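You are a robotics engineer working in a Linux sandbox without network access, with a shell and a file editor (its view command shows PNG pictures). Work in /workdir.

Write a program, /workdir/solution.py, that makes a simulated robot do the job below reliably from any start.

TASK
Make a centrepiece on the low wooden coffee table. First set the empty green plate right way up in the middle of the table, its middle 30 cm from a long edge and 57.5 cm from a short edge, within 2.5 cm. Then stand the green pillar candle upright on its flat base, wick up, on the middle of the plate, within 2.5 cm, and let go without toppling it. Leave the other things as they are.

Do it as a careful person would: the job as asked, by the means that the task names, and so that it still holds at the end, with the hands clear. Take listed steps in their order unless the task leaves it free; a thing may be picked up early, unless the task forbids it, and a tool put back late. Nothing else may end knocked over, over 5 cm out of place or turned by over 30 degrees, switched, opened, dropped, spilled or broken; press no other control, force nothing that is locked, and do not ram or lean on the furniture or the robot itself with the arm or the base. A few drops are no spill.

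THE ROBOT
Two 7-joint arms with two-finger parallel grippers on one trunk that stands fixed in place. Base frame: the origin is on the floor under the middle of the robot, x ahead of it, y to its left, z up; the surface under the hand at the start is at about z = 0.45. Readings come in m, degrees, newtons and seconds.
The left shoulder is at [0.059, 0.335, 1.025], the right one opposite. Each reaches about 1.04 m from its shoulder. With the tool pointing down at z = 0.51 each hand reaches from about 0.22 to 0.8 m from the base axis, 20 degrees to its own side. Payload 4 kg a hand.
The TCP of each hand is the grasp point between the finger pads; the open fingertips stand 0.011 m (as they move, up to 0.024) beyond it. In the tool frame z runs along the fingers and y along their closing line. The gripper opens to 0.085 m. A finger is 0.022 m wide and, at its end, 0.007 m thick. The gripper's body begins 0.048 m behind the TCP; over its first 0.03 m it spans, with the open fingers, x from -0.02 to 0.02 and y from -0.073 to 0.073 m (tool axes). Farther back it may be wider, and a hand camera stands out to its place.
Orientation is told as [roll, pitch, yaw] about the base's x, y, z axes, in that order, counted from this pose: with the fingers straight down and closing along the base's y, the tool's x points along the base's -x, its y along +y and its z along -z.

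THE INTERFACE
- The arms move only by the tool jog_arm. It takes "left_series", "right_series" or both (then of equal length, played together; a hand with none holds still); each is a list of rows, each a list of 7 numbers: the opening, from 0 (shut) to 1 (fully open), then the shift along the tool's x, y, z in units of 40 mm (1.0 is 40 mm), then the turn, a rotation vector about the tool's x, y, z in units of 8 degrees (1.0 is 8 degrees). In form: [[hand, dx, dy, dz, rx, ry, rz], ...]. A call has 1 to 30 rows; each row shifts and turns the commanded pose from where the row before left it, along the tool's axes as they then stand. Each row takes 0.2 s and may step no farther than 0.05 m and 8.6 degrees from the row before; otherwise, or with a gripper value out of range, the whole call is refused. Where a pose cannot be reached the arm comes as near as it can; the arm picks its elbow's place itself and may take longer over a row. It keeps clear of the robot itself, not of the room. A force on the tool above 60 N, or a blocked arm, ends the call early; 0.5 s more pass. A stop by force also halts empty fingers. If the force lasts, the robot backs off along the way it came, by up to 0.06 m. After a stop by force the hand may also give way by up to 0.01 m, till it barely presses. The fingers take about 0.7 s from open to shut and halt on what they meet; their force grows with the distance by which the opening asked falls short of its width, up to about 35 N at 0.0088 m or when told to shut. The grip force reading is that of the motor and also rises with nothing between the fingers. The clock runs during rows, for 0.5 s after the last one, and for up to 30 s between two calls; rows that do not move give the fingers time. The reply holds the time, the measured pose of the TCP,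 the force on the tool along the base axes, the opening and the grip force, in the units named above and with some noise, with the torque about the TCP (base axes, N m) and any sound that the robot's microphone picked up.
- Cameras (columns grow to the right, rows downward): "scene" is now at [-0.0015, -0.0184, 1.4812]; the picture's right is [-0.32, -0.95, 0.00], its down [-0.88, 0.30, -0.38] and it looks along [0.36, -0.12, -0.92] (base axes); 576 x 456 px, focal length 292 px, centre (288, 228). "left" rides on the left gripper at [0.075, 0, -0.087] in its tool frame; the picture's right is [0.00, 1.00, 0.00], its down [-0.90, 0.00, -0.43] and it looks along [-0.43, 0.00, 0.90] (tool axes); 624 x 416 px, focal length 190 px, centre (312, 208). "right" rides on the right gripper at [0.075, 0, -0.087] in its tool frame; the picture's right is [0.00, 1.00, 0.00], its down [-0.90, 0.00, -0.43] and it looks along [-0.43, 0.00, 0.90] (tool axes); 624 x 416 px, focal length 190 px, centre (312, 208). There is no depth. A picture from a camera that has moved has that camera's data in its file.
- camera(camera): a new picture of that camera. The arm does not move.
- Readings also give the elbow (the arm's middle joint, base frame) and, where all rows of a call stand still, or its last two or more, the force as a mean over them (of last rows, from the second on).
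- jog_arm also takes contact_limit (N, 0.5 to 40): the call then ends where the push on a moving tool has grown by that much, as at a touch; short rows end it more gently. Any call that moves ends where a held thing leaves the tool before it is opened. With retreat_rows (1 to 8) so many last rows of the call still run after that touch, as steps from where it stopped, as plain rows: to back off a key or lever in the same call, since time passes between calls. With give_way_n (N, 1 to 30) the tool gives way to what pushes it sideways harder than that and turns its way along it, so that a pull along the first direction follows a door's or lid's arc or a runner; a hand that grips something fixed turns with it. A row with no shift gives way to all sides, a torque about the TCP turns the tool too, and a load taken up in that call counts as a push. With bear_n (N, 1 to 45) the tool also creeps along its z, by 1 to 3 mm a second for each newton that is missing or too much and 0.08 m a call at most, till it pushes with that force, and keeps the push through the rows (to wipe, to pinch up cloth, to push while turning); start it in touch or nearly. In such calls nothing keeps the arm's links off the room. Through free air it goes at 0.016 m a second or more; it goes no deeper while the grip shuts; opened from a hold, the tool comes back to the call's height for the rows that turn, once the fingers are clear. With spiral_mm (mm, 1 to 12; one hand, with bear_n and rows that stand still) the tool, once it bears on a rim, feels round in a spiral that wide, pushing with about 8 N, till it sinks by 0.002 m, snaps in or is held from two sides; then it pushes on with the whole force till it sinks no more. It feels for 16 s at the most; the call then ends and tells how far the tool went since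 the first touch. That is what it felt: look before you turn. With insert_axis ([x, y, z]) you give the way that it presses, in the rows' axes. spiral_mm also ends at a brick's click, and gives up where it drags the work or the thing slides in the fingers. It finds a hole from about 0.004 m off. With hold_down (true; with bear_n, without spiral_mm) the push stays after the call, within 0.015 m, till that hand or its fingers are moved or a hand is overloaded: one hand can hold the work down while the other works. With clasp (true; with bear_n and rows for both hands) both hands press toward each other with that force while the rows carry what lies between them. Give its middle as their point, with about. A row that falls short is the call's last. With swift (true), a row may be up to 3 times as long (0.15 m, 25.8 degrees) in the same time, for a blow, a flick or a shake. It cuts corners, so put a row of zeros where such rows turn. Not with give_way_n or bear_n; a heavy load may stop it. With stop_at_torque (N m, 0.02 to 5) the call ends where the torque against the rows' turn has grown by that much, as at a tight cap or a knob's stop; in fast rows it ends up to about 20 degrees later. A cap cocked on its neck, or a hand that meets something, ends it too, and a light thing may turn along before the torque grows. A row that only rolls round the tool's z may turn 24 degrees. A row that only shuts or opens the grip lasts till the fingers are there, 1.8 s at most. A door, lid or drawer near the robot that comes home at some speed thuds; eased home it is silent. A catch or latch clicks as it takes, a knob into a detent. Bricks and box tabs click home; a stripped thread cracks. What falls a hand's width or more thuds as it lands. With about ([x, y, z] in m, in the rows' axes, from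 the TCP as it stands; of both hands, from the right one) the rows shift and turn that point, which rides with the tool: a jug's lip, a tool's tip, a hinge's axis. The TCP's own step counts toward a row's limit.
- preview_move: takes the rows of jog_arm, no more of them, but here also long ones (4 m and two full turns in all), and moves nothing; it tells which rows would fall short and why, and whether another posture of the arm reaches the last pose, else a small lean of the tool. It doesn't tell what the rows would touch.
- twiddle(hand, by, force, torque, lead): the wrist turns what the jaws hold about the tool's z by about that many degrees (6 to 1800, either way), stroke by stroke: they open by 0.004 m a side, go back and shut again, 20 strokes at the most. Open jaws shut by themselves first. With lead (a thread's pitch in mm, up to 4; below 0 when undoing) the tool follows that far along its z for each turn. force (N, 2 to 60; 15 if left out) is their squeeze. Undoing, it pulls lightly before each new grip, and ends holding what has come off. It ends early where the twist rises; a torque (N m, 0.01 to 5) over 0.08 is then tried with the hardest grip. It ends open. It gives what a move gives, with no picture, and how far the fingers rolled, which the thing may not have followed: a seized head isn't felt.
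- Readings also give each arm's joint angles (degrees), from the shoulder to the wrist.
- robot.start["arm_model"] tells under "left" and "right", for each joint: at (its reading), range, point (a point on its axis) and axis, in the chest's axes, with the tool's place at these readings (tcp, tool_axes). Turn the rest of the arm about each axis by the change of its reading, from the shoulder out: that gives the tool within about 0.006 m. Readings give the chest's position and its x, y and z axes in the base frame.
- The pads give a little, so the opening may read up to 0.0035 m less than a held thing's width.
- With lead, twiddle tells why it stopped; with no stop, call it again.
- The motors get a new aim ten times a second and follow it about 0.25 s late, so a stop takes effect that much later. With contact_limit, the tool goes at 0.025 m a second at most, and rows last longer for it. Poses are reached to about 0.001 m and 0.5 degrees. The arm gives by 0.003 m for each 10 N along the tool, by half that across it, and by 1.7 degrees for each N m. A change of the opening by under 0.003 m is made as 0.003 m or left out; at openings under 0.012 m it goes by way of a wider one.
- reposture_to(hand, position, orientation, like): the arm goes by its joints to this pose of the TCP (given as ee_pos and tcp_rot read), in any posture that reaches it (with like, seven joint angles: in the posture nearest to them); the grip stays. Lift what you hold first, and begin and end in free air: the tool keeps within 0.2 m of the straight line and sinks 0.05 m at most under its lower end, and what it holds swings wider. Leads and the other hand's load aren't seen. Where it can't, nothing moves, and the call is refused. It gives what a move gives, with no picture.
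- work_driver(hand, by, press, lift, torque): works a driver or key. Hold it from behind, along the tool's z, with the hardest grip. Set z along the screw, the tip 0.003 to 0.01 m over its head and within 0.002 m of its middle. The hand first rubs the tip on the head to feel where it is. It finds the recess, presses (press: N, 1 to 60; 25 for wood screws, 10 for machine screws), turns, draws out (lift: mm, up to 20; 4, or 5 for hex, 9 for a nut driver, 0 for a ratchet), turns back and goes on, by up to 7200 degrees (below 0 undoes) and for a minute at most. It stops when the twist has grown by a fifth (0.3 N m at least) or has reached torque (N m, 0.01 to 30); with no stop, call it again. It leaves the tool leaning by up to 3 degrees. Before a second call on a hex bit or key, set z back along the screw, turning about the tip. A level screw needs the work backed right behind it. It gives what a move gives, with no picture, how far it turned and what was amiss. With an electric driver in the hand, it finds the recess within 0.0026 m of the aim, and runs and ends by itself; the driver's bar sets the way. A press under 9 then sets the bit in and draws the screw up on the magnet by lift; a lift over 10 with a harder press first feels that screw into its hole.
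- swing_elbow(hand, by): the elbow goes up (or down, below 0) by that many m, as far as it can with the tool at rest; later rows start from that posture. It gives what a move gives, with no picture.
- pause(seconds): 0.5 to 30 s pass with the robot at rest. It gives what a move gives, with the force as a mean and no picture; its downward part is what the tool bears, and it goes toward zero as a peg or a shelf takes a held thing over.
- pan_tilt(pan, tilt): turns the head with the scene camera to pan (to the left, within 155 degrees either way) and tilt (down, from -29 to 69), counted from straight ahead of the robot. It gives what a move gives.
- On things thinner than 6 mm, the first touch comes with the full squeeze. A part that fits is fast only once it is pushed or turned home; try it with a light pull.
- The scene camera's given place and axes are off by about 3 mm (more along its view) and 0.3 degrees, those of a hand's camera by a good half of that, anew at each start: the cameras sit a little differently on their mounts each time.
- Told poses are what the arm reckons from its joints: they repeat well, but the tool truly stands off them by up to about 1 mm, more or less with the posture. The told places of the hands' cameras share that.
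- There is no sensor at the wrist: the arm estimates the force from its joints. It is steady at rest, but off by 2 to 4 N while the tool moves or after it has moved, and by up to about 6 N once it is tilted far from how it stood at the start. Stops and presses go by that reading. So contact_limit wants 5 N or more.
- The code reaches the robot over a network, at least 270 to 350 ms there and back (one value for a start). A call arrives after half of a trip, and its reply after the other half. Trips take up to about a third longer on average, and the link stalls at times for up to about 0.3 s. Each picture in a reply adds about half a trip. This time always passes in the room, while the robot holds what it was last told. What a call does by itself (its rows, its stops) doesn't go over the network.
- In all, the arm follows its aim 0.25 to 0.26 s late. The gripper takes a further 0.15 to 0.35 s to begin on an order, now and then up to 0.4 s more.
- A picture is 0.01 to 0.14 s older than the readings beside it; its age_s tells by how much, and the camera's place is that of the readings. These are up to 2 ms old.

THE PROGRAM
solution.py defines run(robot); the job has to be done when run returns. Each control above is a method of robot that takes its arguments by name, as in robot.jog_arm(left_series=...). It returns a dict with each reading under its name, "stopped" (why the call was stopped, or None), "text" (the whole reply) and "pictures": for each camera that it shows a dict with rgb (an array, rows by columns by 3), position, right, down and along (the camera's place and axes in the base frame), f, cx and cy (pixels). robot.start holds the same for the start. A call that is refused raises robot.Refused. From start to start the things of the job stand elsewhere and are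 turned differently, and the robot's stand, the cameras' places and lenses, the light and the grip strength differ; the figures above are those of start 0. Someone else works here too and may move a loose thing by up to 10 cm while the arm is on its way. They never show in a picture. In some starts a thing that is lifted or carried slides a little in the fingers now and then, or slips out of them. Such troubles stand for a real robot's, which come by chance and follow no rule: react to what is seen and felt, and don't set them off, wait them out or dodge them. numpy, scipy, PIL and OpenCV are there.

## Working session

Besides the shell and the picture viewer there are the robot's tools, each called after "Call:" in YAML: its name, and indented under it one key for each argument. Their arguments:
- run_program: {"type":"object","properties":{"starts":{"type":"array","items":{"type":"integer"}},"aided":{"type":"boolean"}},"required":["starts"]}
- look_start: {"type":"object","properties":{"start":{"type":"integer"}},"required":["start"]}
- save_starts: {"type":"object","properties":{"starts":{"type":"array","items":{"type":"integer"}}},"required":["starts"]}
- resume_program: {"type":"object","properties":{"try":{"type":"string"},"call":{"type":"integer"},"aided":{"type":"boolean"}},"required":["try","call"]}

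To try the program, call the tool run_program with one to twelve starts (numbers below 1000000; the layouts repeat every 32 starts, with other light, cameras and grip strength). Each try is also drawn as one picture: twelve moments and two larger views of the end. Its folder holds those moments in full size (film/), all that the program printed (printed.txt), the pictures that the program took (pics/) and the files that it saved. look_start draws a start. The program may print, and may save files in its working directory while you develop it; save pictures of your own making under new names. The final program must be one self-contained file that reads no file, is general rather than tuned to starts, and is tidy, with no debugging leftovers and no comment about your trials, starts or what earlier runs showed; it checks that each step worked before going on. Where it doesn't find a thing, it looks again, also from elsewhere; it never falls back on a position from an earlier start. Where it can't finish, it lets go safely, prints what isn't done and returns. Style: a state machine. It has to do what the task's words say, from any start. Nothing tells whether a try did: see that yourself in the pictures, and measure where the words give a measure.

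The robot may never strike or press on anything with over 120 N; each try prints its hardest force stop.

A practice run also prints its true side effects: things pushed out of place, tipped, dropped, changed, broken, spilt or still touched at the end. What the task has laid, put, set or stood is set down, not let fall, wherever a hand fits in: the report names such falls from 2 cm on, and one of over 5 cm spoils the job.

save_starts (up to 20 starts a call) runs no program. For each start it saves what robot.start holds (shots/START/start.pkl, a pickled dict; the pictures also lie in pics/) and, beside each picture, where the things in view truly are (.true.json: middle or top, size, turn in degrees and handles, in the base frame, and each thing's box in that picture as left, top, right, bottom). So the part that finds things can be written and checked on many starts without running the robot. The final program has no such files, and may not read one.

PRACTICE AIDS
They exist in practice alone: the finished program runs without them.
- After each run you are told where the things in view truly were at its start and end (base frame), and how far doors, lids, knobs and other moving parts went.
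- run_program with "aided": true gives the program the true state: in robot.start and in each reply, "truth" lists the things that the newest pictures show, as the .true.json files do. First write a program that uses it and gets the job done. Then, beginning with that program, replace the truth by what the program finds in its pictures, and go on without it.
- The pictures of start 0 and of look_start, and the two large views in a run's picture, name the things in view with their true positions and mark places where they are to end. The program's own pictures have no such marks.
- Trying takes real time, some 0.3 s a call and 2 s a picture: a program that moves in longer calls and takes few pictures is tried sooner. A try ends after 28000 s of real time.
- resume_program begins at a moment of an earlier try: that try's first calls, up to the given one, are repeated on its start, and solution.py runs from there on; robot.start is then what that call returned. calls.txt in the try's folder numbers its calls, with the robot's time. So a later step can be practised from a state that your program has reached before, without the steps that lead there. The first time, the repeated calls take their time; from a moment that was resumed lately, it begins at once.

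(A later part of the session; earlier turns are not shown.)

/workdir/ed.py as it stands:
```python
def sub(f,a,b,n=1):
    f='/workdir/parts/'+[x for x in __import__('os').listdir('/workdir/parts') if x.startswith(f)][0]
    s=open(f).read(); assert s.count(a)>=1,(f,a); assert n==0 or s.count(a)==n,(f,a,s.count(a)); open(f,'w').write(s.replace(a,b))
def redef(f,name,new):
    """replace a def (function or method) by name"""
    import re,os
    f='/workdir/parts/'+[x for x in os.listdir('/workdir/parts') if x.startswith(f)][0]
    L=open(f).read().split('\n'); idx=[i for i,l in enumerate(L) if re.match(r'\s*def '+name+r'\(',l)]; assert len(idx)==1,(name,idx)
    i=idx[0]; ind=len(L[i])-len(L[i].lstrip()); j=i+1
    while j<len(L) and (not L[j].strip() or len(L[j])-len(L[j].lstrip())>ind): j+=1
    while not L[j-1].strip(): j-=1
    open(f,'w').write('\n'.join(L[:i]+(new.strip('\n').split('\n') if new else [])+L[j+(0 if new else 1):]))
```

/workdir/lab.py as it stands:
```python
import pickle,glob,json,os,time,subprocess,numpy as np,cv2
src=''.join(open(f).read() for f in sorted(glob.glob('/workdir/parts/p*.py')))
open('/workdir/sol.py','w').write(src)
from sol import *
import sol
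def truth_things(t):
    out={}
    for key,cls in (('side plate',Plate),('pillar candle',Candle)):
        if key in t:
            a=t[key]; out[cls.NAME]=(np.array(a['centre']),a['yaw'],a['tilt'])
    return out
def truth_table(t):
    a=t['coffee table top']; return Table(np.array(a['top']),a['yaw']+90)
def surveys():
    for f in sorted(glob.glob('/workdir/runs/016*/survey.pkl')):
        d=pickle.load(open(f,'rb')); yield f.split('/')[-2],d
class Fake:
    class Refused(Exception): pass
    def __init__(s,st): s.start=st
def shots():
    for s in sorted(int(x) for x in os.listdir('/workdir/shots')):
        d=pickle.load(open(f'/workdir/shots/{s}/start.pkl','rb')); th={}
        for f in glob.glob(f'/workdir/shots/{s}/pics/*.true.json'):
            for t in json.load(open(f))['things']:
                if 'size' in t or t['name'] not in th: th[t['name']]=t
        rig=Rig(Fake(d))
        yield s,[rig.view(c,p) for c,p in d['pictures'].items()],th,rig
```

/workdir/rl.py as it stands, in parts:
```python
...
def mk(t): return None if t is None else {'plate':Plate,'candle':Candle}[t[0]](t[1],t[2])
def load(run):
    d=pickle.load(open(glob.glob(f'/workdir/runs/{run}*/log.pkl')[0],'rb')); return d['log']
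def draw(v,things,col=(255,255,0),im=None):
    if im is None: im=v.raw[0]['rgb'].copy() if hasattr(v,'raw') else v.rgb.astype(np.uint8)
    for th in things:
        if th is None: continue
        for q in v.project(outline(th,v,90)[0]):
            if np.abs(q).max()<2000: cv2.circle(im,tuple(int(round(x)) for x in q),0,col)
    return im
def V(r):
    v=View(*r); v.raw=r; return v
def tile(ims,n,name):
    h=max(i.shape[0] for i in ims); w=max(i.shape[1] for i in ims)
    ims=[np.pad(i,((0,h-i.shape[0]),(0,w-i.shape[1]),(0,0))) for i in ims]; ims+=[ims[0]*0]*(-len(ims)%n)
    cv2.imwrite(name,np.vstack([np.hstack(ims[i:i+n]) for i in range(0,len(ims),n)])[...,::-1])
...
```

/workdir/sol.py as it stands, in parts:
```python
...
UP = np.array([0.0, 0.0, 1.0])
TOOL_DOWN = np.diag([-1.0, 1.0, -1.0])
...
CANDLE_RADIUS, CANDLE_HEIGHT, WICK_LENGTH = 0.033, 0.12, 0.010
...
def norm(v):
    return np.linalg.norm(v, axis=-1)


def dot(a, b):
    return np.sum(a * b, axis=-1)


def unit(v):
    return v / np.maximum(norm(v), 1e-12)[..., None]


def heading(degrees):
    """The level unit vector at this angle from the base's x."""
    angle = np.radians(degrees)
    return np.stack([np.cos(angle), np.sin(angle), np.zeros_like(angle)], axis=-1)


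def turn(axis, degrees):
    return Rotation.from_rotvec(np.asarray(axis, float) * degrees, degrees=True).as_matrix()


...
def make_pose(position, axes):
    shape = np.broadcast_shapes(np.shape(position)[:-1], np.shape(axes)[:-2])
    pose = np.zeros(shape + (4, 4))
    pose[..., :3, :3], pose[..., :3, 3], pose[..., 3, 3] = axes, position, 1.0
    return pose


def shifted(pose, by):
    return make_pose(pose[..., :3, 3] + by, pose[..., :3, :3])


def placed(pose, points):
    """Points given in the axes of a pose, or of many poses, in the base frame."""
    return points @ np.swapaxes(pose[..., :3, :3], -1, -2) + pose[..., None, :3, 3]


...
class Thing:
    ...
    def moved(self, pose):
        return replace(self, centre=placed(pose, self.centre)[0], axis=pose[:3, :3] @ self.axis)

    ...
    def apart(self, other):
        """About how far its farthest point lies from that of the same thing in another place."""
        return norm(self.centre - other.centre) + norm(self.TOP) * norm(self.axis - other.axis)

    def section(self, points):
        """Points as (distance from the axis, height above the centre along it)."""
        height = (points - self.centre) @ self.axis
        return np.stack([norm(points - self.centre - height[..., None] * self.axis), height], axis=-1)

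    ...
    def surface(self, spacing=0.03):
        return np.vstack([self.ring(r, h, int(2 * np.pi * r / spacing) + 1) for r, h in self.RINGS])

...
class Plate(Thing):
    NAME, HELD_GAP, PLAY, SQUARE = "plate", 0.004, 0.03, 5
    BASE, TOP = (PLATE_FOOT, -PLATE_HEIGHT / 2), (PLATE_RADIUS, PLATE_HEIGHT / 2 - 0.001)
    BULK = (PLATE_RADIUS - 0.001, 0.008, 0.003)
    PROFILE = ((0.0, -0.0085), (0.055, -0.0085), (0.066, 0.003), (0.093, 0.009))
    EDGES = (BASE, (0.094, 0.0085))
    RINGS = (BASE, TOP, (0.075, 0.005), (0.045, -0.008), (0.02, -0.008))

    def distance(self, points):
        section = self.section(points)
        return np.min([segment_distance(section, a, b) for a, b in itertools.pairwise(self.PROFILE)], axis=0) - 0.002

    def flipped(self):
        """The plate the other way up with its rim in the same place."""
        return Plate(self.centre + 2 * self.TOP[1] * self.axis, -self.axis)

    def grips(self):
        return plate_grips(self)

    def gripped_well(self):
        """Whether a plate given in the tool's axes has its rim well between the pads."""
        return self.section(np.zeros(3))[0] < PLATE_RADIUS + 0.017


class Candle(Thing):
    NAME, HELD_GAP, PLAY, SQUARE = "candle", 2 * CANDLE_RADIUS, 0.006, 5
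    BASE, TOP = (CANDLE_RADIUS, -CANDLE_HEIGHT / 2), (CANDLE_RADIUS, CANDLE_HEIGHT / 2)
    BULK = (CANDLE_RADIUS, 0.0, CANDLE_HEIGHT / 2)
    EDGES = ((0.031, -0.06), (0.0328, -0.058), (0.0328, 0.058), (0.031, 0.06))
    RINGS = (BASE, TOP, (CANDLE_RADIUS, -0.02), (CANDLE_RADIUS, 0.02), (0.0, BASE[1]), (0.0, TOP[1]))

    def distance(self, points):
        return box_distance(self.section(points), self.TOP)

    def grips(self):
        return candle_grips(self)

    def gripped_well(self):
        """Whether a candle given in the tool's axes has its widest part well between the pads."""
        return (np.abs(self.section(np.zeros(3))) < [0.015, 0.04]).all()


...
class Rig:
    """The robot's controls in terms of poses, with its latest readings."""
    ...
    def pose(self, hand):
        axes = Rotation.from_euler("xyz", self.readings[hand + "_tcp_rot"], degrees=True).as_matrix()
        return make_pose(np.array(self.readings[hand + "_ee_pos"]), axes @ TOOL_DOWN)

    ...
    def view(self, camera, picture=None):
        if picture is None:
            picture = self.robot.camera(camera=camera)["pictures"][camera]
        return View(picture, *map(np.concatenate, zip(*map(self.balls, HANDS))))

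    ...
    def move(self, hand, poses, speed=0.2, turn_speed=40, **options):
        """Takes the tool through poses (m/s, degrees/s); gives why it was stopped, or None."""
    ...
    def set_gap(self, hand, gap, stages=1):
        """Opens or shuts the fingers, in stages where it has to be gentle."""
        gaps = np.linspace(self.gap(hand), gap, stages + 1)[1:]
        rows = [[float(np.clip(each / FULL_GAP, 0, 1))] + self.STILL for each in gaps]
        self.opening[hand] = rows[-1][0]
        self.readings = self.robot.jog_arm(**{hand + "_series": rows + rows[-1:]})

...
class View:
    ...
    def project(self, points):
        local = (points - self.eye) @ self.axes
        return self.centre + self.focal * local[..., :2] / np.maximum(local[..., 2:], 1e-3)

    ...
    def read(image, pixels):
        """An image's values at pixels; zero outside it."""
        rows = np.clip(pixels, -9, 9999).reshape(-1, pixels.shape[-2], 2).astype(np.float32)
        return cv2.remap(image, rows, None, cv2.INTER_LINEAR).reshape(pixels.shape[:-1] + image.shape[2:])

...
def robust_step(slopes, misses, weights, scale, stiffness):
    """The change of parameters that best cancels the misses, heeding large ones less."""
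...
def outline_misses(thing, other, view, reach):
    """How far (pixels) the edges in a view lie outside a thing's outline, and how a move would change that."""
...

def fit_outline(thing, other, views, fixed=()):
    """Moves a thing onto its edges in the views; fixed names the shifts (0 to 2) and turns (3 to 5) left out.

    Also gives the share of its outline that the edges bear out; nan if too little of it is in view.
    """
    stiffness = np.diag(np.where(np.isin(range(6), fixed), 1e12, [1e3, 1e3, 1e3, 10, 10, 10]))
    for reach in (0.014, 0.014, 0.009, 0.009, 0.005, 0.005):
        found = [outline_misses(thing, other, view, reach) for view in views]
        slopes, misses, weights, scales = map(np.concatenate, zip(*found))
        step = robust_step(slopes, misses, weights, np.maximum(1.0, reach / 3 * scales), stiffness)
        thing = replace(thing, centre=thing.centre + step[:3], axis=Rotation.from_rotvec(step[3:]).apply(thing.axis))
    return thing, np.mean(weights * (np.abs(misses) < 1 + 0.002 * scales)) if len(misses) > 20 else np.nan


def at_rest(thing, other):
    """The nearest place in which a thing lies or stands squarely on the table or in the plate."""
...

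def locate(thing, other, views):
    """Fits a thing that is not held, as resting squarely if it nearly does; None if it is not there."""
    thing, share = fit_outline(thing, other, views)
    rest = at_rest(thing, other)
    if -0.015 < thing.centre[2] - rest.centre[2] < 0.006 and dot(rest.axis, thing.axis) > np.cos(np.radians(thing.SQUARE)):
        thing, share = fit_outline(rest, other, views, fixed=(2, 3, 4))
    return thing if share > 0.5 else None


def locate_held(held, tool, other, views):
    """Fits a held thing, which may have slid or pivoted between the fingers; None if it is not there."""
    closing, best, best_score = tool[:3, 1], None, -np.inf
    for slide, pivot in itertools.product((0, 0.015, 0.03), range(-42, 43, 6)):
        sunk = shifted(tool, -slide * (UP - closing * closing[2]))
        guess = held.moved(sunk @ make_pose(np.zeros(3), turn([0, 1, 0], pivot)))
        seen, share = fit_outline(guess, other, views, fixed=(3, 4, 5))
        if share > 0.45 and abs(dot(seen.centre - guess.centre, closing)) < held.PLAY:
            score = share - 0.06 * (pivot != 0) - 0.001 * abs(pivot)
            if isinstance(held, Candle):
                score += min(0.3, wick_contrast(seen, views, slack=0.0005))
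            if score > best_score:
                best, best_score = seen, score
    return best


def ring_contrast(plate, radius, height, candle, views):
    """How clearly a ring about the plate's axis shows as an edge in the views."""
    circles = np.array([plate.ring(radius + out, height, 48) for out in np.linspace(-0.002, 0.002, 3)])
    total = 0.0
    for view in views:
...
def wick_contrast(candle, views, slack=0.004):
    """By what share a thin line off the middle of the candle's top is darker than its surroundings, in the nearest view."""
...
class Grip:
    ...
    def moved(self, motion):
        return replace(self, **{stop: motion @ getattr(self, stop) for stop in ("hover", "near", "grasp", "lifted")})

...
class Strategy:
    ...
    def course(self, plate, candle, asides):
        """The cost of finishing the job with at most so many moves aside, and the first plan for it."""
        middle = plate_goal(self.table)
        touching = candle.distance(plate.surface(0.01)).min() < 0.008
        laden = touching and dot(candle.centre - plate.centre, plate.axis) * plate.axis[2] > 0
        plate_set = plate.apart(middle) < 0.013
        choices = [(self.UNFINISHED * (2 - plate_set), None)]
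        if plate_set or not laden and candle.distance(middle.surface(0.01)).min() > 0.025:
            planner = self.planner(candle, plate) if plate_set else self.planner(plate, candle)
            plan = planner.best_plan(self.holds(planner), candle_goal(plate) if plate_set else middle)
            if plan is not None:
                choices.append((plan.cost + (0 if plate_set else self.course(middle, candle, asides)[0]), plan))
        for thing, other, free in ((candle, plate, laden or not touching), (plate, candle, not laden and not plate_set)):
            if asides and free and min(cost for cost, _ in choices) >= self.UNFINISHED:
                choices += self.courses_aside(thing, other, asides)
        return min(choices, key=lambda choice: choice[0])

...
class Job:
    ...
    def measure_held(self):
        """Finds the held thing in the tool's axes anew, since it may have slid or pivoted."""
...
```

```bash
cd /workdir && grep -v "^    [0-9-]" runs/020_start72/printed.txt | sed -n 1,32p | cut -c1-130; python3 rl.py 020_start80 14 && python3 - <<'E'
from rl import *
L=load('020_start79')
for i in (23,24,25):
    e=L[i]; r=e['readings']; print(i,e['name'],r['right_joint angles'],r['right_ee_pos'],r['right_tcp_rot'],{k[:6]:(v['centre'],v.get('tilt')) for k,v in e['truth'].items() if k in('side plate','pillar candle')})
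E
```

```text
  survey 34s p err [-3, -4, 0] t0/0 c err [-1, 1, 0] t90/90
The right hand moves the candle to [ 0.722 -0.161  0.51 ].
  wick 0.62
  held c err [2, 2, -2] t90/90 moved [14, 1, 21] 0deg sect [31, 28] gap 0.0624 F25
Setback in GRASP: the candle has slid in the fingers.
  check 109s p err [-2, -5, 0] t0/0 c err [-1, 1, 1] t90/90
The right hand moves the candle to [ 0.722 -0.161  0.51 ].
  wick 0.51
  held c err [1, 3, 2] t90/86 moved [0, 1, 4] 0deg sect [10, 28] gap 0.0636 F25
  held c err [0, 2, -4] t6/6 moved [-5, -2, 13] 6deg sect [12, 42] gap 0.0636 F26
  held c err [1, 2, -3] t0/1 moved [1, 0, 1] 0deg sect [13, 42] gap 0.0636 F26
  check 185s p err [-2, -5, 0] t0/0 c err [-3, -1, 7] t1/0
The right hand moves the plate to [ 0.51  -0.126  0.461].
  held p err [-8, 1, 11] t1/2 moved [-6, -8, 1] 0deg sect [95, 1] gap 0.0044 F23
  held p err [-5, 4, 10] t0/3 moved [1, 0, 16] 0deg sect [111, 6] gap 0.0048 F24
  check 248s p err [-1, -1, 0] t0/0 c err [-4, -1, 6] t1/0
The right hand moves the candle to [ 0.514 -0.129  0.515].
  wick 0.72
  held c err [1, 0, -3] t0/0 moved [-18, -1, 17] 0deg sect [8, 50] gap 0.066 F23
Setback in GRASP: the candle has slid in the fingers.
  check 294s p err [-1, -1, 0] t0/0 c err [-4, -1, 7] t1/0
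The right hand moves the candle to [ 0.514 -0.129  0.515].
  wick 0.80
  held c err [0, 3, -3] t0/0 moved [-1, -1, 4] 0deg sect [9, 28] gap 0.064 F26
Setback in CARRY: the candle did not arrive (out of reach).
Setback in CARRY: the candle did not arrive (out of reach).
  check 372s p err [1, 0, 0] t0/0 c err [-3, -1, 6] t0/0
The left hand moves the plate to [ 0.51  -0.126  0.461].
  held p err [-1, -1, 3] t1/2 moved [0, 2, 7] 0deg sect [99, 9] gap 0.0044 F23
  held p err [-1, -2, 4] t0/2 moved [-3, 1, 2] 0deg sect [101, 9] gap 0.0044 F23
  check 423s p err [-1, -1, 0] t0/0 c err [-2, 1, 0] t0/0
The right hand moves the candle to [ 0.511 -0.125  0.515].
23 confirm_wick [-23.3, 85.0, -17.4, 100.8, 19.6, -46.6, 24.1] [0.6804, -0.3373, 0.5676] [0.3, 49.9, -164.9] {'side p': ([0.652, -0.126, 0.461], 0), 'pillar': ([0.724, -0.326, 0.51], 0)}
24 measure_held [-21.0, 86.8, -18.2, 92.8, 19.1, -41.1, 22.3] [0.7175, -0.3273, 0.5545] [-0.2, 50.0, -165.3] {'side p': ([0.652, -0.126, 0.461], 0), 'pillar': ([0.723, -0.326, 0.529], 0)}
25 check [-42.6, 25.3, -18.1, 117.7, -26.2, 30.0, 46.4] [0.4763, -0.4342, 0.8769] [-14.8, 17.8, 175.3] {'side p': ([0.613, -0.024, 0.461], 0), 'pillar': ([0.795, -0.246, 0.51], 0)}
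```

View /workdir/v/t.png

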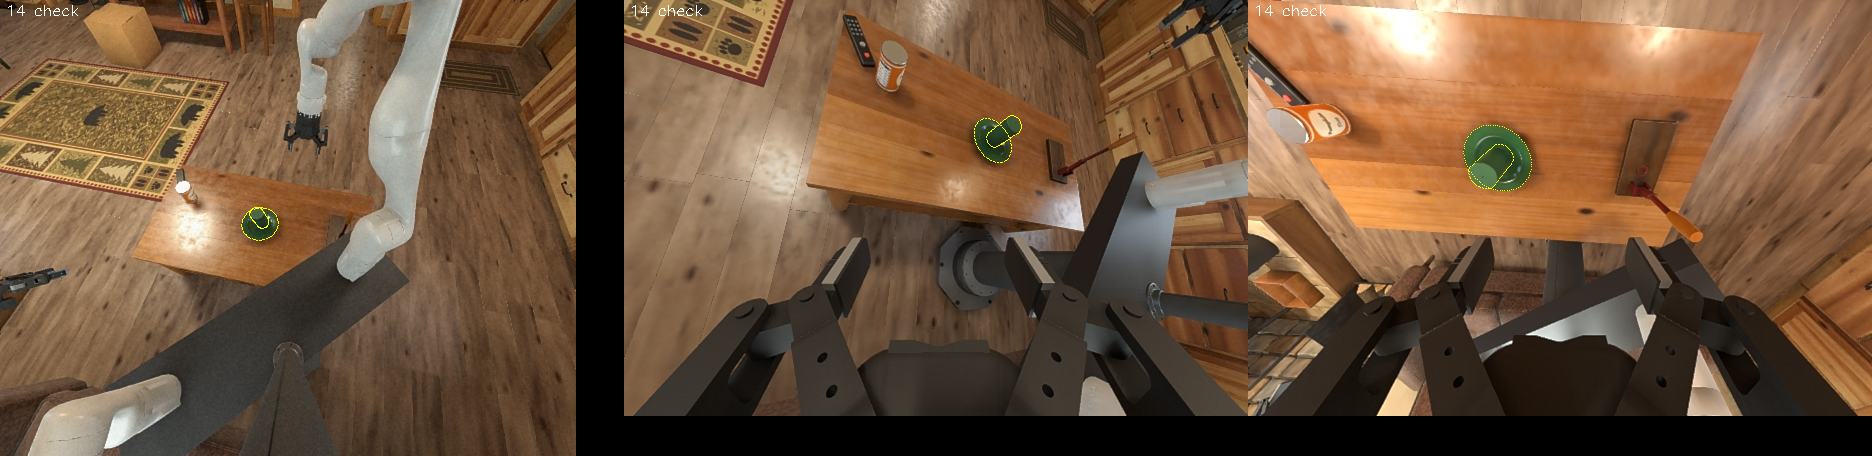

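```bash
cd /workdir && cat > solution.py <<'E'
def run(robot):
    s=robot.start
    print(s['text'][:900])
    print({k:s[k] for k in s if k.startswith('right_')})
    for c in ('scene','left','right'): robot.camera(camera=c)
    r=robot.pause(seconds=1); print({k:r[k] for k in r if k.startswith('right_')})
E
```

```text
(no output)
```

Call:
resume_program:
  try: "020_start79"
  call: 162
  aided: true

```text
start 79: the program ran to its end; ended at 278 s after 4 calls; force stops 0; side effects: candle is still touched; picture: runs/021_start79/film.png
truly, at the start (base frame, m): side plate middle [0.498, 0.067, 0.461], turned 42.0 degrees; coffee table top top [0.65, -0.125, 0.45], turned 0.0 degrees; pillar candle middle [0.71, 0.015, 0.483], turned -1.0 degrees
truly, at the end (base frame, m): side plate middle [0.613, -0.025, 0.461], turned 82.0 degrees; coffee table top top [0.65, -0.125, 0.45], turned 0.0 degrees; pillar candle middle [0.665, -0.136, 0.513], turned 90.0 degrees; food can middle [0.73, 0.142, 0.504], turned 0.0 degrees; lever nutcracker lever middle [0.629, -0.53, 0.62], turned to 0.0 degrees (shut 0.0, open 75.0); television remote channel key middle [0.808, 0.23, 0.472], slid to -0.0 (shut 0.0, open 0.003); lever nutcracker middle [0.672, -0.53, 0.484], turned 90.0 degrees; television remote middle [0.83, 0.242, 0.459], turned 118.0 degrees
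truly, parts that move: lever nutcracker lever turns from 0 (shut) to 75 (open) degrees: 0 at the start, 0 to 0 on the way, 0 at the end; television remote channel key slides from 0 (shut) to 3 (open) mm: -0 at the start, -0 to -0 on the way, -0 at the end
time_s: 274.5
left_ee_pos: [0.4751, 0.4173, 0.8835]
left_tcp_rot: [25.1, 16.2, -172.9]
left_contact_force: [-1.3, -0.4, -2.1]
left_torque: [0.04, -0.32, 0.01]
left_finger_gap: 0.0263
left_grip_force: 0.0
left_joint angles: [-47.8, 28.6, -20.1, 114.7, -32.7, 38.8, 52.6]
left_elbow: [0.19, 0.4823, 1.3951]
right_ee_pos: [0.6606, -0.1336, 0.579]
right_tcp_rot: [3.7, 51.0, -133.1]
right_contact_force: [2.3, -6.8, 24.4]
right_torque: [-0.99, -0.57, -0.39]
right_finger_gap: 0.0641
right_grip_force: 41.6
right_joint angles: [-11.2, 85.1, -21.7, 96.5, 33.5, -37.1, 27.2]
right_elbow: [0.47, -0.417, 1.0629]
right joints allow a turn about the tool's z of: [330.0, -260.0]
chest position: [-0.0006, 0.0001, 1.0248]
chest axes: [[1.0, 0.0, 0.0005], [0.0, 1.0, 0.0001], [-0.0005, -0.0001, 1.0]]
head pan, tilt: [-10.3, 57.9]
{'right_ee_pos': [0.6606, -0.1336, 0.579], 'right_tcp_rot': [3.7, 51.0, -133.1], 'right_contact_force': [2.3, -6.8, 24.4], 'right_torque': [-0.99, -0.57, -0.39], 'right_finger_gap': 0.0641, 'right_grip_force': 41.6, 'right_joint angles': [-11.2, 85.1, -21.7, 96.5, 33.5, -37.1, 27.2], 'right_elbow': [0.47, -0.417, 1.0629]}
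{'right_ee_pos': [0.6607, -0.1335, 0.579], 'right_tcp_rot': [3.7, 51.1, -133.1], 'right_contact_force': [2.7, -6.5, 24.3], 'right_mean force': [2.67, -6.53, 24.29], 'right_torque': [-0.96, -0.61, -0.36], 'right_finger_gap': 0.0641, 'right_grip_force': 41.5, 'right_joint angles': [-11.3, 85.3, -21.8, 96.4, 33.8, -37.2, 27.2], 'right_elbow': [0.4699, -0.4179, 1.062]}
```

```bash
cd /workdir
cat > t_heldp.py <<'E'
from rl import *
import sys
def cases(kind,runs='0[12]*'):
    for f in sorted(glob.glob(f'/workdir/runs/{runs}/log.pkl')):
        L=pickle.load(open(f,'rb'))['log']
        for i,e in enumerate(L):
            if e['name']=='measure_held' and e['kind']==kind and e['truth']: yield f.split('/')[-2],i,e
if __name__=='__main__':
    for r,i,e in cases('plate'):
        t=e['truth']['side plate']; a=mk(e['after'][0]); err=(a.centre-t['centre'])*1000
        tl=np.linalg.inv(e['tool']); tr=placed(tl,np.array(t['centre']))[0]*1000
        print(r[:3],r[9:],i,err.round().astype(int),'true in tool',tr.round().astype(int),t['tilt'],end=' | ')
E
python3 t_heldp.py
```

```text
017 9 4 [ 1 -6  1] true in tool [ 0 16 99] 1 | 017 9 5 [ 2 -4  1] true in tool [  6  14 102] 2 | 018 0 16 [-5 -6  3] true in tool [ 3 15 94] 2 | 018 0 17 [-3 -2  1] true in tool [ 3 15 94] 1 | 018 1 17 [0 2 2] true in tool [  1  14 103] 2 | 018 1 18 [-4  3  1] true in tool [  1  14 103] 1 | 018 11 4 [1 1 0] true in tool [ -2 -15 102] 2 | 018 11 5 [1 0 0] true in tool [  0 -15 106] 2 | 018 21 4 [-2  7  2] true in tool [  2 -15  99] 2 | 018 21 5 [-2  8  1] true in tool [  3 -14 104] 1 | 018 21 16 [-5 11  4] true in tool [  3 -15  95] 2 | 018 21 17 [-2  8  1] true in tool [  3 -15  95] 1 | 018 21 23 [-3  9  5] true in tool [  2 -16  98] 2 | 018 21 24 [-3  9  1] true in tool [  2 -14  98] 1 | 018 21 30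 [-3  8  2] true in tool [  2 -14  98] 2 | 018 21 31 [-2  9  1] true in tool [  2 -15  97] 1 | 018 21 37 [-2 10  8] true in tool [  5 -15 101] 2 | 018 21 38 [1 5 5] true in tool [  4 -15 101] 1 | 018 21 44 [-3  8  2] true in tool [  2 -14  98] 2 | 018 21 45 [-2  8  1] true in tool [  1 -14 102] 1 | 018 21 51 [-4 10  4] true in tool [  1 -16  97] 2 | 018 21 52 [-3  8  1] true in tool [  1 -15  97] 1 | 018 21 58 [-5 11  5] true in tool [  2 -15  98] 2 | 018 21 59 [-3  9  1] true in tool [  2 -14  98] 1 | 018 3 17 [ 3 -3  3] true in tool [  3 -15 102] 2 | 018 3 18 [ 2 -1  3] true in tool [  2 -14 102] 1 | 018 7 8 [-1  1  3] true in tool [  1 -15 100] 1 | 018 7 9 [-1  2  3] true in tool [  0 -14 101] 1 | 019 21 12 [-1  7  1] true in tool [  2 -15  98] 2 | 019 21 13 [-1  7  2] true in tool [ -1 -14  99] 2 | 019 6 28 [0 3 0] true in tool [-12 -17  96] 154 | 020 66 8 [ 3 -2 -4] true in tool [ -1  16 101] 2 | 020 66 9 [-1  0  0] true in tool [ -1  15 101] 2 | 020 68 12 [2 2 2] true in tool [ 0 17 98] 2 | 020 68 13 [ 3 -1  2] true in tool [ 0 17 98] 1 | 020 72 18 [-8  1 11] true in tool [  1 -15 100] 2 | 020 72 19 [-5  4 10] true in tool [  0 -14 107] 3 | 020 72 36 [-1 -1  3] true in tool [ 1 14 98] 2 | 020 72 37 [-1 -2  4] true in tool [-2 14 99] 2 | 020 73 4 [ 1  0 -2] true in tool [ -4  15 104] 2 | 020 73 5 [ 0  1 -1] true in tool [ -4  15 104] 1 | 020 74 4 [ 0 -1 -1] true in tool [  2  16 100] 2 | 020 74 5 [ 1  2 -1] true in tool [  2  15 100] 1 | 020 76 11 [0 1 1] true in tool [-4 15 98] 2 | 020 76 12 [0 1 2] true in tool [-4 15 98] 1 | 020 77 9 [-1  3  3] true in tool [ -4  14 103] 2 | 020 77 10 [-4 -3  8] true in tool [ -6  12 109] 3 | 020 78 4 [-17   7  12] true in tool [ -1  15 100] 2 | 020 78 5 [-11   9   8] true in tool [ -1  16 100] 1 | 020 78 10 [-1  2 -1] true in tool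 [-1 17 97] 2 | 020 78 11 [-5  6  2] true in tool [-1 15 97] 1 | 020 79 17 [ 1 -3  6] true in tool [ -3  16 102] 1 | 020 79 18 [0 0 1] true in tool [ -3  14 101] 1 | 020 79 30 [-1 -1 -1] true in tool [ -1  15 101] 2 | 020 79 31 [-3 -3  4] true in tool [  0  15 101] 1 | 020 80 4 [0 3 1] true in tool [  0  15 101] 2 | 020 80 5 [1 2 1] true in tool [ -1  16 101] 1 | 020 81 12 [ 0 13  3] true in tool [-2 15 95] 2 | 020 81 13 [-1 18  7] true in tool [-2 16 95] 0 | 020 81 18 [-1  8  1] true in tool [-4 16 94] 2 | 020 81 19 [-1 10  3] true in tool [-3 15 93] 1 | 020 82 17 [ 3  0 -1] true in tool [ 0 15 99] 1 | 020 82 18 [2 0 1] true in tool [ 1 15 99] 1 | 
```

```bash
cd /workdir && cat > t_v.py <<'E'
from rl import *
ims=[]
for r,i in (('020_start81',13),('020_start78',4),('020_start72',18)):
    e=load(r)[i]; a=mk(e['after'][0]); t=Plate(np.array(e['truth']['side plate']['centre']),a.axis)
    for raw in e['views'][-3:]:
        v=V(raw); im=draw(v,[a]); im=draw(v,[t],(255,0,255),im)
        c=v.project(t.centre); s=int(max(40,0.16*v.focal/norm(t.centre-v.eye)))
        M=np.array([[200/s,0,200-200/s*c[0]],[0,200/s,200-200/s*c[1]]]); ims.append(cv2.warpAffine(im,M,(400,400),flags=cv2.INTER_NEAREST))
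tile(ims,3,'v/t.png')
E
python3 t_v.py
```

```text
(no output)
```

View /workdir/v/t.png

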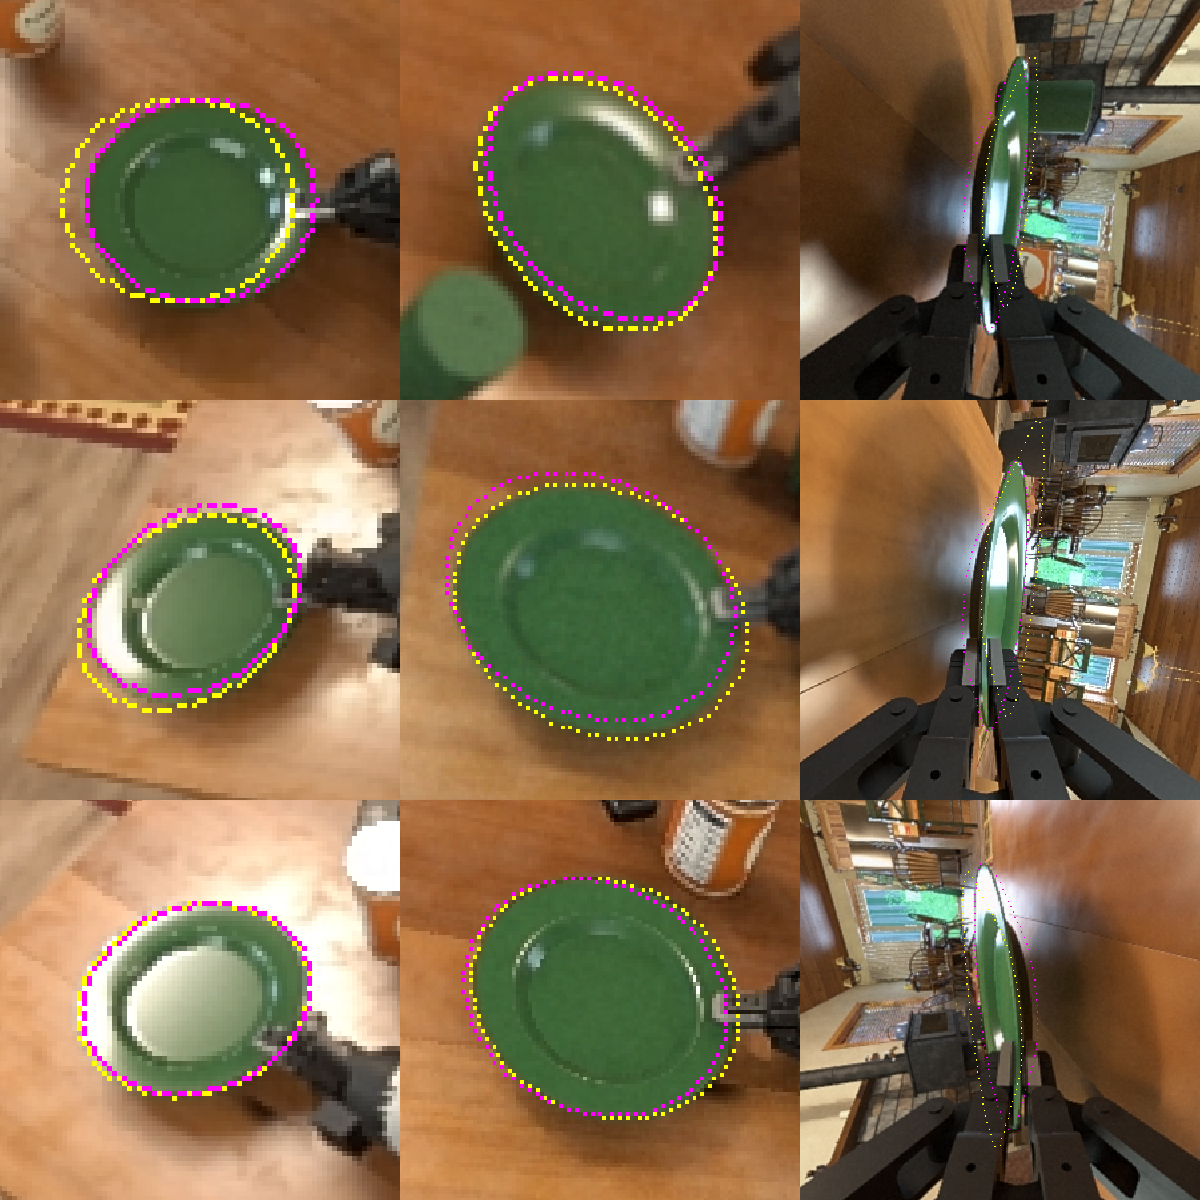

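```bash
cd /workdir && python3 - <<'E'
from ed import *
redef('p4','fit_outline','''
def fit_outline(thing, other, views, moves=np.eye(6)):
    """Moves a thing onto its edges in the views, by the given moves alone (rows of a shift and a turn).

    Also gives the share of its outline that the edges bear out; nan if too little of it is in view.
    """
    stiffness = moves @ np.diag([1e3, 1e3, 1e3, 10, 10, 10]) @ moves.T
    for reach in (0.014, 0.014, 0.009, 0.009, 0.005, 0.005):
        found = [outline_misses(thing, other, view, reach) for view in views]
        slopes, misses, weights, scales = map(np.concatenate, zip(*found))
        step = robust_step(slopes @ moves.T, misses, weights, np.maximum(1.0, reach / 3 * scales), stiffness) @ moves
        thing = replace(thing, centre=thing.centre + step[:3], axis=Rotation.from_rotvec(step[3:]).apply(thing.axis))
    return thing, np.mean(weights * (np.abs(misses) < 1 + 0.002 * scales)) if len(misses) > 20 else np.nan
''')
sub('p4','fit_outline(rest, other, views, fixed=(2, 3, 4))','fit_outline(rest, other, views, np.eye(6)[[0, 1, 5]])')
sub('p4','fit_outline(guess, other, views, fixed=(3, 4, 5))','fit_outline(guess, other, views, np.eye(6)[:3])')
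E
cat > t_rest.py <<'E'
from rl import *
import collections
rows=[]
M=np.eye(6)[[0,1,5]]
for f in sorted(glob.glob('/workdir/runs/0[12]*/log.pkl')):
    L=pickle.load(open(f,'rb'))['log']
    for i,e in enumerate(L[:42]):
        if e['name'] not in('aim','check','survey') or not e['truth'] or any(t is None for t in e['after']): continue
        vs=[V(r) for r in (e['views'][-11:] if e['name']=='survey' else e['views'][-3:])]
        th=[mk(t) for t in e['after']]
        for k,name in enumerate(('side plate','pillar candle')):
            t=e['truth'][name]; a=th[k]
            if e['name']=='aim' and e['kind']!=a.NAME: continue
            if norm(a.centre-t['centre'])>0.02: continue
            fr,sf=fit_outline(a,th[1-k],vs); r0=at_rest(fr,th[1-k]); rs,sr=fit_outline(r0,th[1-k],vs,M)
            resting=t['tilt'] in(0,90) and abs(r0.centre[2]-t['centre'][2])<0.0025
            rows.append((f.split('/')[-2],i,e['name'],a.NAME,resting,sf,sr,fr.apart(r0),fr.centre[2]-r0.centre[2],norm(fr.centre-t['centre']),norm(rs.centre-t['centre'])))
pickle.dump(rows,open('rest.pkl','wb'))
for nm in('plate','candle'):
  for res in(True,False):
    R=[r for r in rows if r[3]==nm and r[4]==res]; d=np.array([r[5]-r[6] for r in R])
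    print(nm,res,len(R),'sf-sr pct',np.nanpercentile(d,[0,5,50,95,99,100]).round(2),'apart',np.percentile([r[7] for r in R],[0,5,50,95,100]).round(3),'sr',np.nanpercentile([r[6] for r in R],[0,5,50,100]).round(2),'err',np.percentile([r[10] for r in R],[50,95,100]).round(3))
    for r in sorted(R,key=lambda r:(r[6]-r[5])*(1 if res else -1))[:4]: print('   ',r[:3],np.round(r[5:],3))
E
time python3 t_rest.py
```

```text
plate True 214 sf-sr pct [-0.06 -0.01  0.    0.07  0.1   0.16] apart [0.001 0.001 0.004 0.009 0.014] sr [0.69 0.76 0.93 1.  ] err [0.003 0.006 0.01 ]
    ('020_start73', 3, 'aim') [ 0.884  0.72   0.006 -0.004  0.005  0.01 ]
    ('020_start73', 2, 'aim') [ 0.886  0.747  0.005 -0.003  0.005  0.009]
    ('019_start21', 8, 'check') [ 0.956  0.852  0.01  -0.006  0.008  0.003]
    ('018_start21', 6, 'check') [ 0.945  0.841  0.005 -0.005  0.006  0.002]
plate False 28 sf-sr pct [0.34 0.38 0.42 0.48 0.48 0.49] apart [0.071 0.071 0.073 0.076 0.076] sr [0.39 0.4  0.48 0.53] err [0.037 0.037 0.037]
    ('019_start6', 27, 'aim') [0.815 0.477 0.072 0.035 0.002 0.037]
    ('019_start6', 19, 'aim') [0.832 0.452 0.072 0.035 0.001 0.037]
    ('019_start6', 0, 'survey') [0.911 0.528 0.072 0.038 0.003 0.036]
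    ('019_start6', 15, 'aim') [0.83  0.442 0.071 0.035 0.001 0.037]
candle True 236 sf-sr pct [-0.1  -0.05 -0.    0.03  0.06  0.09] apart [0.    0.001 0.003 0.018 0.039] sr [0.51 0.59 0.94 1.  ] err [0.002 0.005 0.007]
    ('020_start78', 20, 'check') [0.6   0.507 0.011 0.    0.008 0.006]
    ('020_start78', 0, 'survey') [ 0.933  0.845  0.008 -0.006  0.007  0.001]
    ('020_start72', 14, 'check') [1.    0.939 0.008 0.007 0.007 0.003]
    ('020_start72', 26, 'check') [1.    0.945 0.008 0.007 0.008 0.003]
candle False 8 sf-sr pct [0.06 0.07 0.22 0.38 0.4  0.4 ] apart [0.023 0.023 0.025 0.026 0.026] sr [0.38 0.39 0.46 0.56] err [0.014 0.015 0.015]
    ('018_start1', 2, 'aim') [0.548 0.486 0.025 0.015 0.004 0.013]
    ('018_start1', 1, 'aim') [0.582 0.483 0.023 0.014 0.003 0.013]
    ('018_start1', 3, 'aim') [0.541 0.426 0.026 0.015 0.004 0.015]
    ('018_start1', 0, 'survey') [0.738 0.559 0.024 0.015 0.004 0.013]
real	1m5.294s
user	1m3.475s
sys	0m2.114s
```

```bash
cd /workdir && python3 - <<'E'
from ed import *
sub('p1','''    def section(self, points):''','''    def gap_to(self, other):
        """The room between two things; below zero where they would overlap."""
        return min(a.distance(b.surface(0.01)).min() for a, b in ((self, other), (other, self)))

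    def section(self, points):''')
redef('p4','locate','''
def locate(thing, other, views):
    """Fits a thing that is not held, as resting squarely where the views allow that; None if it is not there."""
    free, share = fit_outline(thing, other, views)
    resting, resting_share = fit_outline(at_rest(free, other), other, views, np.eye(6)[[0, 1, 5]])
    if resting_share > max(0.5, share - 0.2) and (other is None or resting.gap_to(other) > -0.008):
        return resting
    return free if share > 0.5 else None
''')
sub('p7','candle.distance(plate.surface(0.01)).min() < 0.008','candle.gap_to(plate) < 0.008')
sub('p7','candle.distance(middle.surface(0.01)).min() > 0.025','candle.gap_to(middle) > 0.025')
sub('p1','NAME, HELD_GAP, PLAY, SQUARE = "plate", 0.004, 0.03, 5','NAME, HELD_GAP = "plate", 0.004')
sub('p1','NAME, HELD_GAP, PLAY, SQUARE = "candle", 2 * CANDLE_RADIUS, 0.006, 5','NAME, HELD_GAP = "candle", 2 * CANDLE_RADIUS')
redef('p4','locate_held','''
def locate_held(held, tool, other, views):
    """Fits a held thing, which may have slid or pivoted between the fingers; None if it is not there."""
    closing, best, best_score = tool[:3, 1], None, -np.inf
    slides = np.hstack([tool[:3, [0, 2]].T, np.zeros((2, 3))])
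    if isinstance(held, Plate):
        plate = held.moved(tool)
        views = [view for view in views if abs(dot(unit(view.eye - plate.centre), plate.axis)) > 0.3] or views
    for slide, pivot in itertools.product((0, 0.015, 0.03), range(-42, 43, 6)):
        sunk = shifted(tool, -slide * (UP - closing * closing[2]))
        guess = held.moved(sunk @ make_pose(np.zeros(3), turn([0, 1, 0], pivot)))
        seen, share = fit_outline(guess, other, views, slides)
        if share > 0.45:
            score = share - 0.06 * (pivot != 0) - 0.001 * abs(pivot)
            if isinstance(held, Candle):
                score += min(0.3, wick_contrast(seen, views, slack=0.0005))
            if score > best_score:
                best, best_score = seen, score
    return best
''')
E
cat > t_heldq.py <<'E'
from t_heldp import *
kind=sys.argv[1]; k=['plate','candle'].index(kind); name=('side plate','pillar candle')[k]
out=[]
for r,i,e in cases(kind):
    if r.startswith('018_start21') and i>20: continue
    t=e['truth'][name]; vs=[V(x) for x in e['views'][-3:]]; held=mk(e['held'])
    if kind=='plate': s=np.sign(held.centre[1]); held=Plate(np.array([0,s*0.015,0.1]),unit(np.array([0,np.sign(held.axis[1])*np.cos(.25),-s*np.sign(held.axis[1])*np.sin(.25)])))if 0 else replace(held,centre=np.array([0,s*0.015,0.1]))
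    else: held=replace(held,centre=held.centre*[1,0,1])
    t0=time.process_time(); a=locate_held(held,e['tool'],mk(e['things'][1-k]),vs); dt=time.process_time()-t0
    old=mk(e['after'][k])
    out.append((r,i,np.nan if a is None else norm(a.centre-t['centre']),np.nan if a is None else a.tilt-t['tilt'],norm(old.centre-t['centre']),old.tilt-t['tilt'],dt))
A=np.array([o[2:] for o in out]); print(len(A),'none',np.isnan(A[:,0]).sum()); print(np.nanpercentile(np.abs(A)*[1000,1,1000,1,1],[50,90,100],axis=0).round(1))
for o in out:
    if not(o[2]<0.007 and abs(o[3])<3): print(o[0],o[1],np.round(np.array(o[2:6])*[1000,1,1000,1],1))
E
python3 t_heldq.py plate > a.txt & python3 t_heldq.py candle > b.txt; wait; cat a.txt b.txt
```

```text
97 none 0
[[ 3.   0.3  3.3  0.4  0.6]
 [ 5.4  3.9  5.9  5.9  0.7]
 [ 9.  11.9 37.4 45.4  0.8]]
018_start0 25 [ 3.  -3.8  7.1 -2.4]
018_start1 5 [  6.  -11.9   9.1 -22.5]
018_start11 12 [7.5 0.  3.2 0.5]
018_start3 6 [ 6.9  6.8 37.4 45.4]
018_start3 7 [ 2.5 -4.6  1.4 -0.2]
018_start3 9 [ 5.4 -6.7  1.6  0.2]
018_start3 11 [ 6.2 -6.9  2.6 -1.5]
018_start7 29 [ 9.   9.9  0.9 -0.2]
020_start72 11 [3.5 4.  3.7 4. ]
020_start78 17 [ 4.9 -6.   4.8 -6. ]
020_start78 18 [6.6 5.3 6.6 5.3]
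020_start78 19 [ 7.  -5.9  7.2 -5.9]Traceback (most recent call last):
  File "/workdir/t_heldq.py", line 6, in <module>
    t=e['truth'][name]; vs=[V(x) for x in e['views'][-3:]]; held=mk(e['held'])
                            ~^^^
  File "/workdir/rl.py", line 15, in V
    v=View(*r); v.raw=r; return v
      ^^^^
NameError: name 'View' is not defined
```

```bash
cd /workdir && cat > lab.py.new <<'E'
E
python3 - <<'E'
s=open('/workdir/lab.py').read()
s=s.replace("open('/workdir/sol.py','w').write(src)","if not os.path.exists('/workdir/sol.py') or open('/workdir/sol.py').read()!=src:\n    open(f'/workdir/sol{os.getpid()}.tmp','w').write(src); os.replace(f'/workdir/sol{os.getpid()}.tmp','/workdir/sol.py')")
open('/workdir/lab.py','w').write(s)
E
rm lab.py.new; python3 t_heldq.py plate
```

```text
51 none 0
[[ 3.2  0.8  4.1  0.9  0.4]
 [ 7.6  2.6 13.1  2.7  0.4]
 [12.5  3.5 22.   4.1  0.5]]
018_start0 17 [1.7 3.4 3.8 1.2]
018_start21 5 [7.6 1.  8.  1.5]
018_start21 16 [ 7.5 -0.7 13.1  3. ]
018_start21 17 [7.7 2.6 8.5 0.7]
018_start3 18 [1.7 3.5 4.  4.1]
020_start77 10 [12.5 -2.8  9.4 -1.4]
020_start78 4 [11.7 -0.8 22.  -0.8]
020_start78 5 [ 7.6 -0.8 16.2 -0.8]
020_start78 10 [ 7.7 -0.6  2.2 -0.6]
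020_start78 11 [ 7.9 -0.8  8.  -0.8]
```

```bash
cd /workdir
cat parts/p*.py > solution.py; cat >> solution.py <<'E'

def run(robot):
    rig=Rig(robot); T={t['name']:t for t in robot.start['truth']}
    def C():
        for t in robot.camera(camera='scene')['truth']:
            if t['name']=='pillar candle': return np.array(t['centre'])
    c=np.array(T['pillar candle']['centre']); d=heading(224)
    rig.set_gap('right',0)
    R=turn(UP,-46)@TOOL_DOWN
    for v in (0.02,0.05,0.1):
        p=make_pose(np.append((c-0.055*d)[:2],0.49),R)
        rig.move('right',[shifted(p,0.15*UP),p])
        rig.move('right',[shifted(p,(0.03+0.2*v)*d)],speed=v)
        tip=rig.pose('right')[:3,3]; out=[]
        for k in range(4):
            c=C(); out.append(round(dot(c-tip,d)-0.044,4)); robot.pause(seconds=1)
        print(v,out)
        rig.move('right',[shifted(rig.pose('right'),0.15*UP)])
E
```

```text
(no output)
```

Call:
run_program:
  starts: [10]
  aided: true

```text
start 10: the program ran to its end; ended at 57 s after 34 calls; force stops 0; side effects: none; picture: runs/022_start10/film.png
truly, at the start (base frame, m): side plate middle [0.718, 0.241, 0.461], turned 111.0 degrees; coffee table top top [0.513, -0.124, 0.45], turned -45.0 degrees; pillar candle middle [0.729, 0.009, 0.483], turned -46.0 degrees
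truly, at the end (base frame, m): side plate middle [0.718, 0.241, 0.461], turned 111.0 degrees; coffee table top top [0.513, -0.124, 0.45], turned -45.0 degrees; pillar candle middle [0.729, 0.009, 0.483], turned -46.0 degrees; food can middle [0.834, 0.084, 0.504], turned -45.0 degrees; television remote channel key middle [0.951, 0.092, 0.472], slid to -0.0 (shut 0.0, open 0.003); television remote middle [0.975, 0.085, 0.459], turned 73.0 degrees
truly, parts that move: television remote channel key slides from 0 (shut) to 3 (open) mm: -0 at the start, -0 to -0 on the way, -0 at the end
0.02 [np.float64(-0.0539), np.float64(-0.0539), np.float64(-0.0539), np.float64(-0.0539)]
0.05 [np.float64(-0.0488), np.float64(-0.0488), np.float64(-0.0488), np.float64(-0.0488)]
0.1 [np.float64(-0.0478), np.float64(-0.0478), np.float64(-0.0478), np.float64(-0.0478)]
```

```bash
cd /workdir && sed -i 's/print(v,out)/print(v,np.array(out),tip)/' solution.py
```

```text
(no output)
```

Call:
run_program:
  starts: [8]
  aided: true

```text
start 8: the program ran to its end; ended at 50 s after 34 calls; force stops 2, the hardest at 63 N; side effects: none; picture: runs/023_start8/film.png
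truly, at the start (base frame, m): side plate middle [0.697, 0.191, 0.461], turned -66.0 degrees; coffee table top top [0.513, -0.124, 0.45], turned -45.0 degrees; pillar candle middle [0.659, -0.061, 0.483], turned -46.0 degrees
truly, at the end (base frame, m): side plate middle [0.697, 0.191, 0.461], turned -66.0 degrees; coffee table top top [0.513, -0.124, 0.45], turned -45.0 degrees; pillar candle middle [0.666, -0.091, 0.482], turned -45.0 degrees; food can middle [0.764, 0.014, 0.504], turned -45.0 degrees; television remote channel key middle [0.881, 0.022, 0.472], slid to -0.0 (shut 0.0, open 0.003); television remote middle [0.905, 0.015, 0.459], turned 73.0 degrees
truly, parts that move: television remote channel key slides from 0 (shut) to 3 (open) mm: -0 at the start, -0 to -0 on the way, -0 at the end
0.02 [0.0096 0.0096 0.0096 0.0096] [ 0.7099 -0.0363  0.5373]
0.05 [0.0094 0.0094 0.0094 0.0094] [ 0.7064 -0.0349  0.5372]
0.1 [0.0105 0.0105 0.0105 0.0105] [ 0.7056 -0.0536  0.5372]
```

```bash
cd /workdir && sed -i 's/R=turn(UP,-46)@TOOL_DOWN/R=turn(UP,44)@TOOL_DOWN/; s/(c-0.055\*d)\[:2\],0.49)/(c-0.052*d)[:2],0.505)/; s/rig.move(.right.,\[shifted(p,0.15\*UP),p\])/rig.move("right",[shifted(p,0.12*UP)]); rig.move("right",[p],contact_limit=8)/' solution.py; tail -12 solution.py | head -6
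```

```text
    c=np.array(T['pillar candle']['centre']); d=heading(224)
    rig.set_gap('right',0)
    R=turn(UP,44)@TOOL_DOWN
    for v in (0.02,0.05,0.1):
        p=make_pose(np.append((c-0.052*d)[:2],0.505),R)
        rig.move("right",[shifted(p,0.12*UP)]); rig.move("right",[p],contact_limit=8)
```

Call:
run_program:
  starts: [8]
  aided: true

```text
start 8: the program ran to its end; ended at 53 s after 37 calls; force stops 0; side effects: none; picture: runs/024_start8/film.png
truly, at the start (base frame, m): side plate middle [0.697, 0.191, 0.461], turned -66.0 degrees; coffee table top top [0.513, -0.124, 0.45], turned -45.0 degrees; pillar candle middle [0.659, -0.061, 0.483], turned -46.0 degrees
truly, at the end (base frame, m): side plate middle [0.697, 0.191, 0.461], turned -66.0 degrees; coffee table top top [0.513, -0.124, 0.45], turned -45.0 degrees; pillar candle middle [0.634, -0.044, 0.483], turned 135.0 degrees; food can middle [0.764, 0.014, 0.504], turned -45.0 degrees; television remote middle [0.905, 0.015, 0.459], turned 73.0 degrees
0.02 [-0.015 -0.015 -0.015 -0.015] [ 0.6819 -0.043   0.5794]
0.05 [-0.023 -0.023 -0.023 -0.023] [ 0.6757 -0.0481  0.5612]
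0.1 [-0.0351 -0.0351 -0.0351 -0.0351] [ 0.6765 -0.0651  0.5379]
```

Call:
run_program:
  starts: [18]
  aided: true

```text
start 18: the program ran to its end; ended at 65 s after 37 calls; force stops 0; side effects: none; picture: runs/025_start18/film.png
truly, at the start (base frame, m): side plate middle [0.578, 0.1, 0.461], turned -56.0 degrees; coffee table top top [0.548, -0.159, 0.45], turned -45.0 degrees; pillar candle middle [0.635, -0.156, 0.483], turned -46.0 degrees
truly, at the end (base frame, m): side plate middle [0.578, 0.1, 0.461], turned -56.0 degrees; coffee table top top [0.548, -0.159, 0.45], turned -45.0 degrees; pillar candle middle [0.563, -0.223, 0.482], turned -48.0 degrees; food can middle [0.74, -0.08, 0.504], turned -45.0 degrees; television remote middle [0.881, -0.08, 0.459], turned 73.0 degrees
0.02 [0.0066 0.0066 0.0066 0.0066] [ 0.6669 -0.1325  0.5378]
0.05 [0.0049 0.0049 0.0049 0.0049] [ 0.652  -0.1449  0.5375]
0.1 [0.0287 0.0287 0.0287 0.0287] [ 0.6195 -0.1769  0.5053]
```

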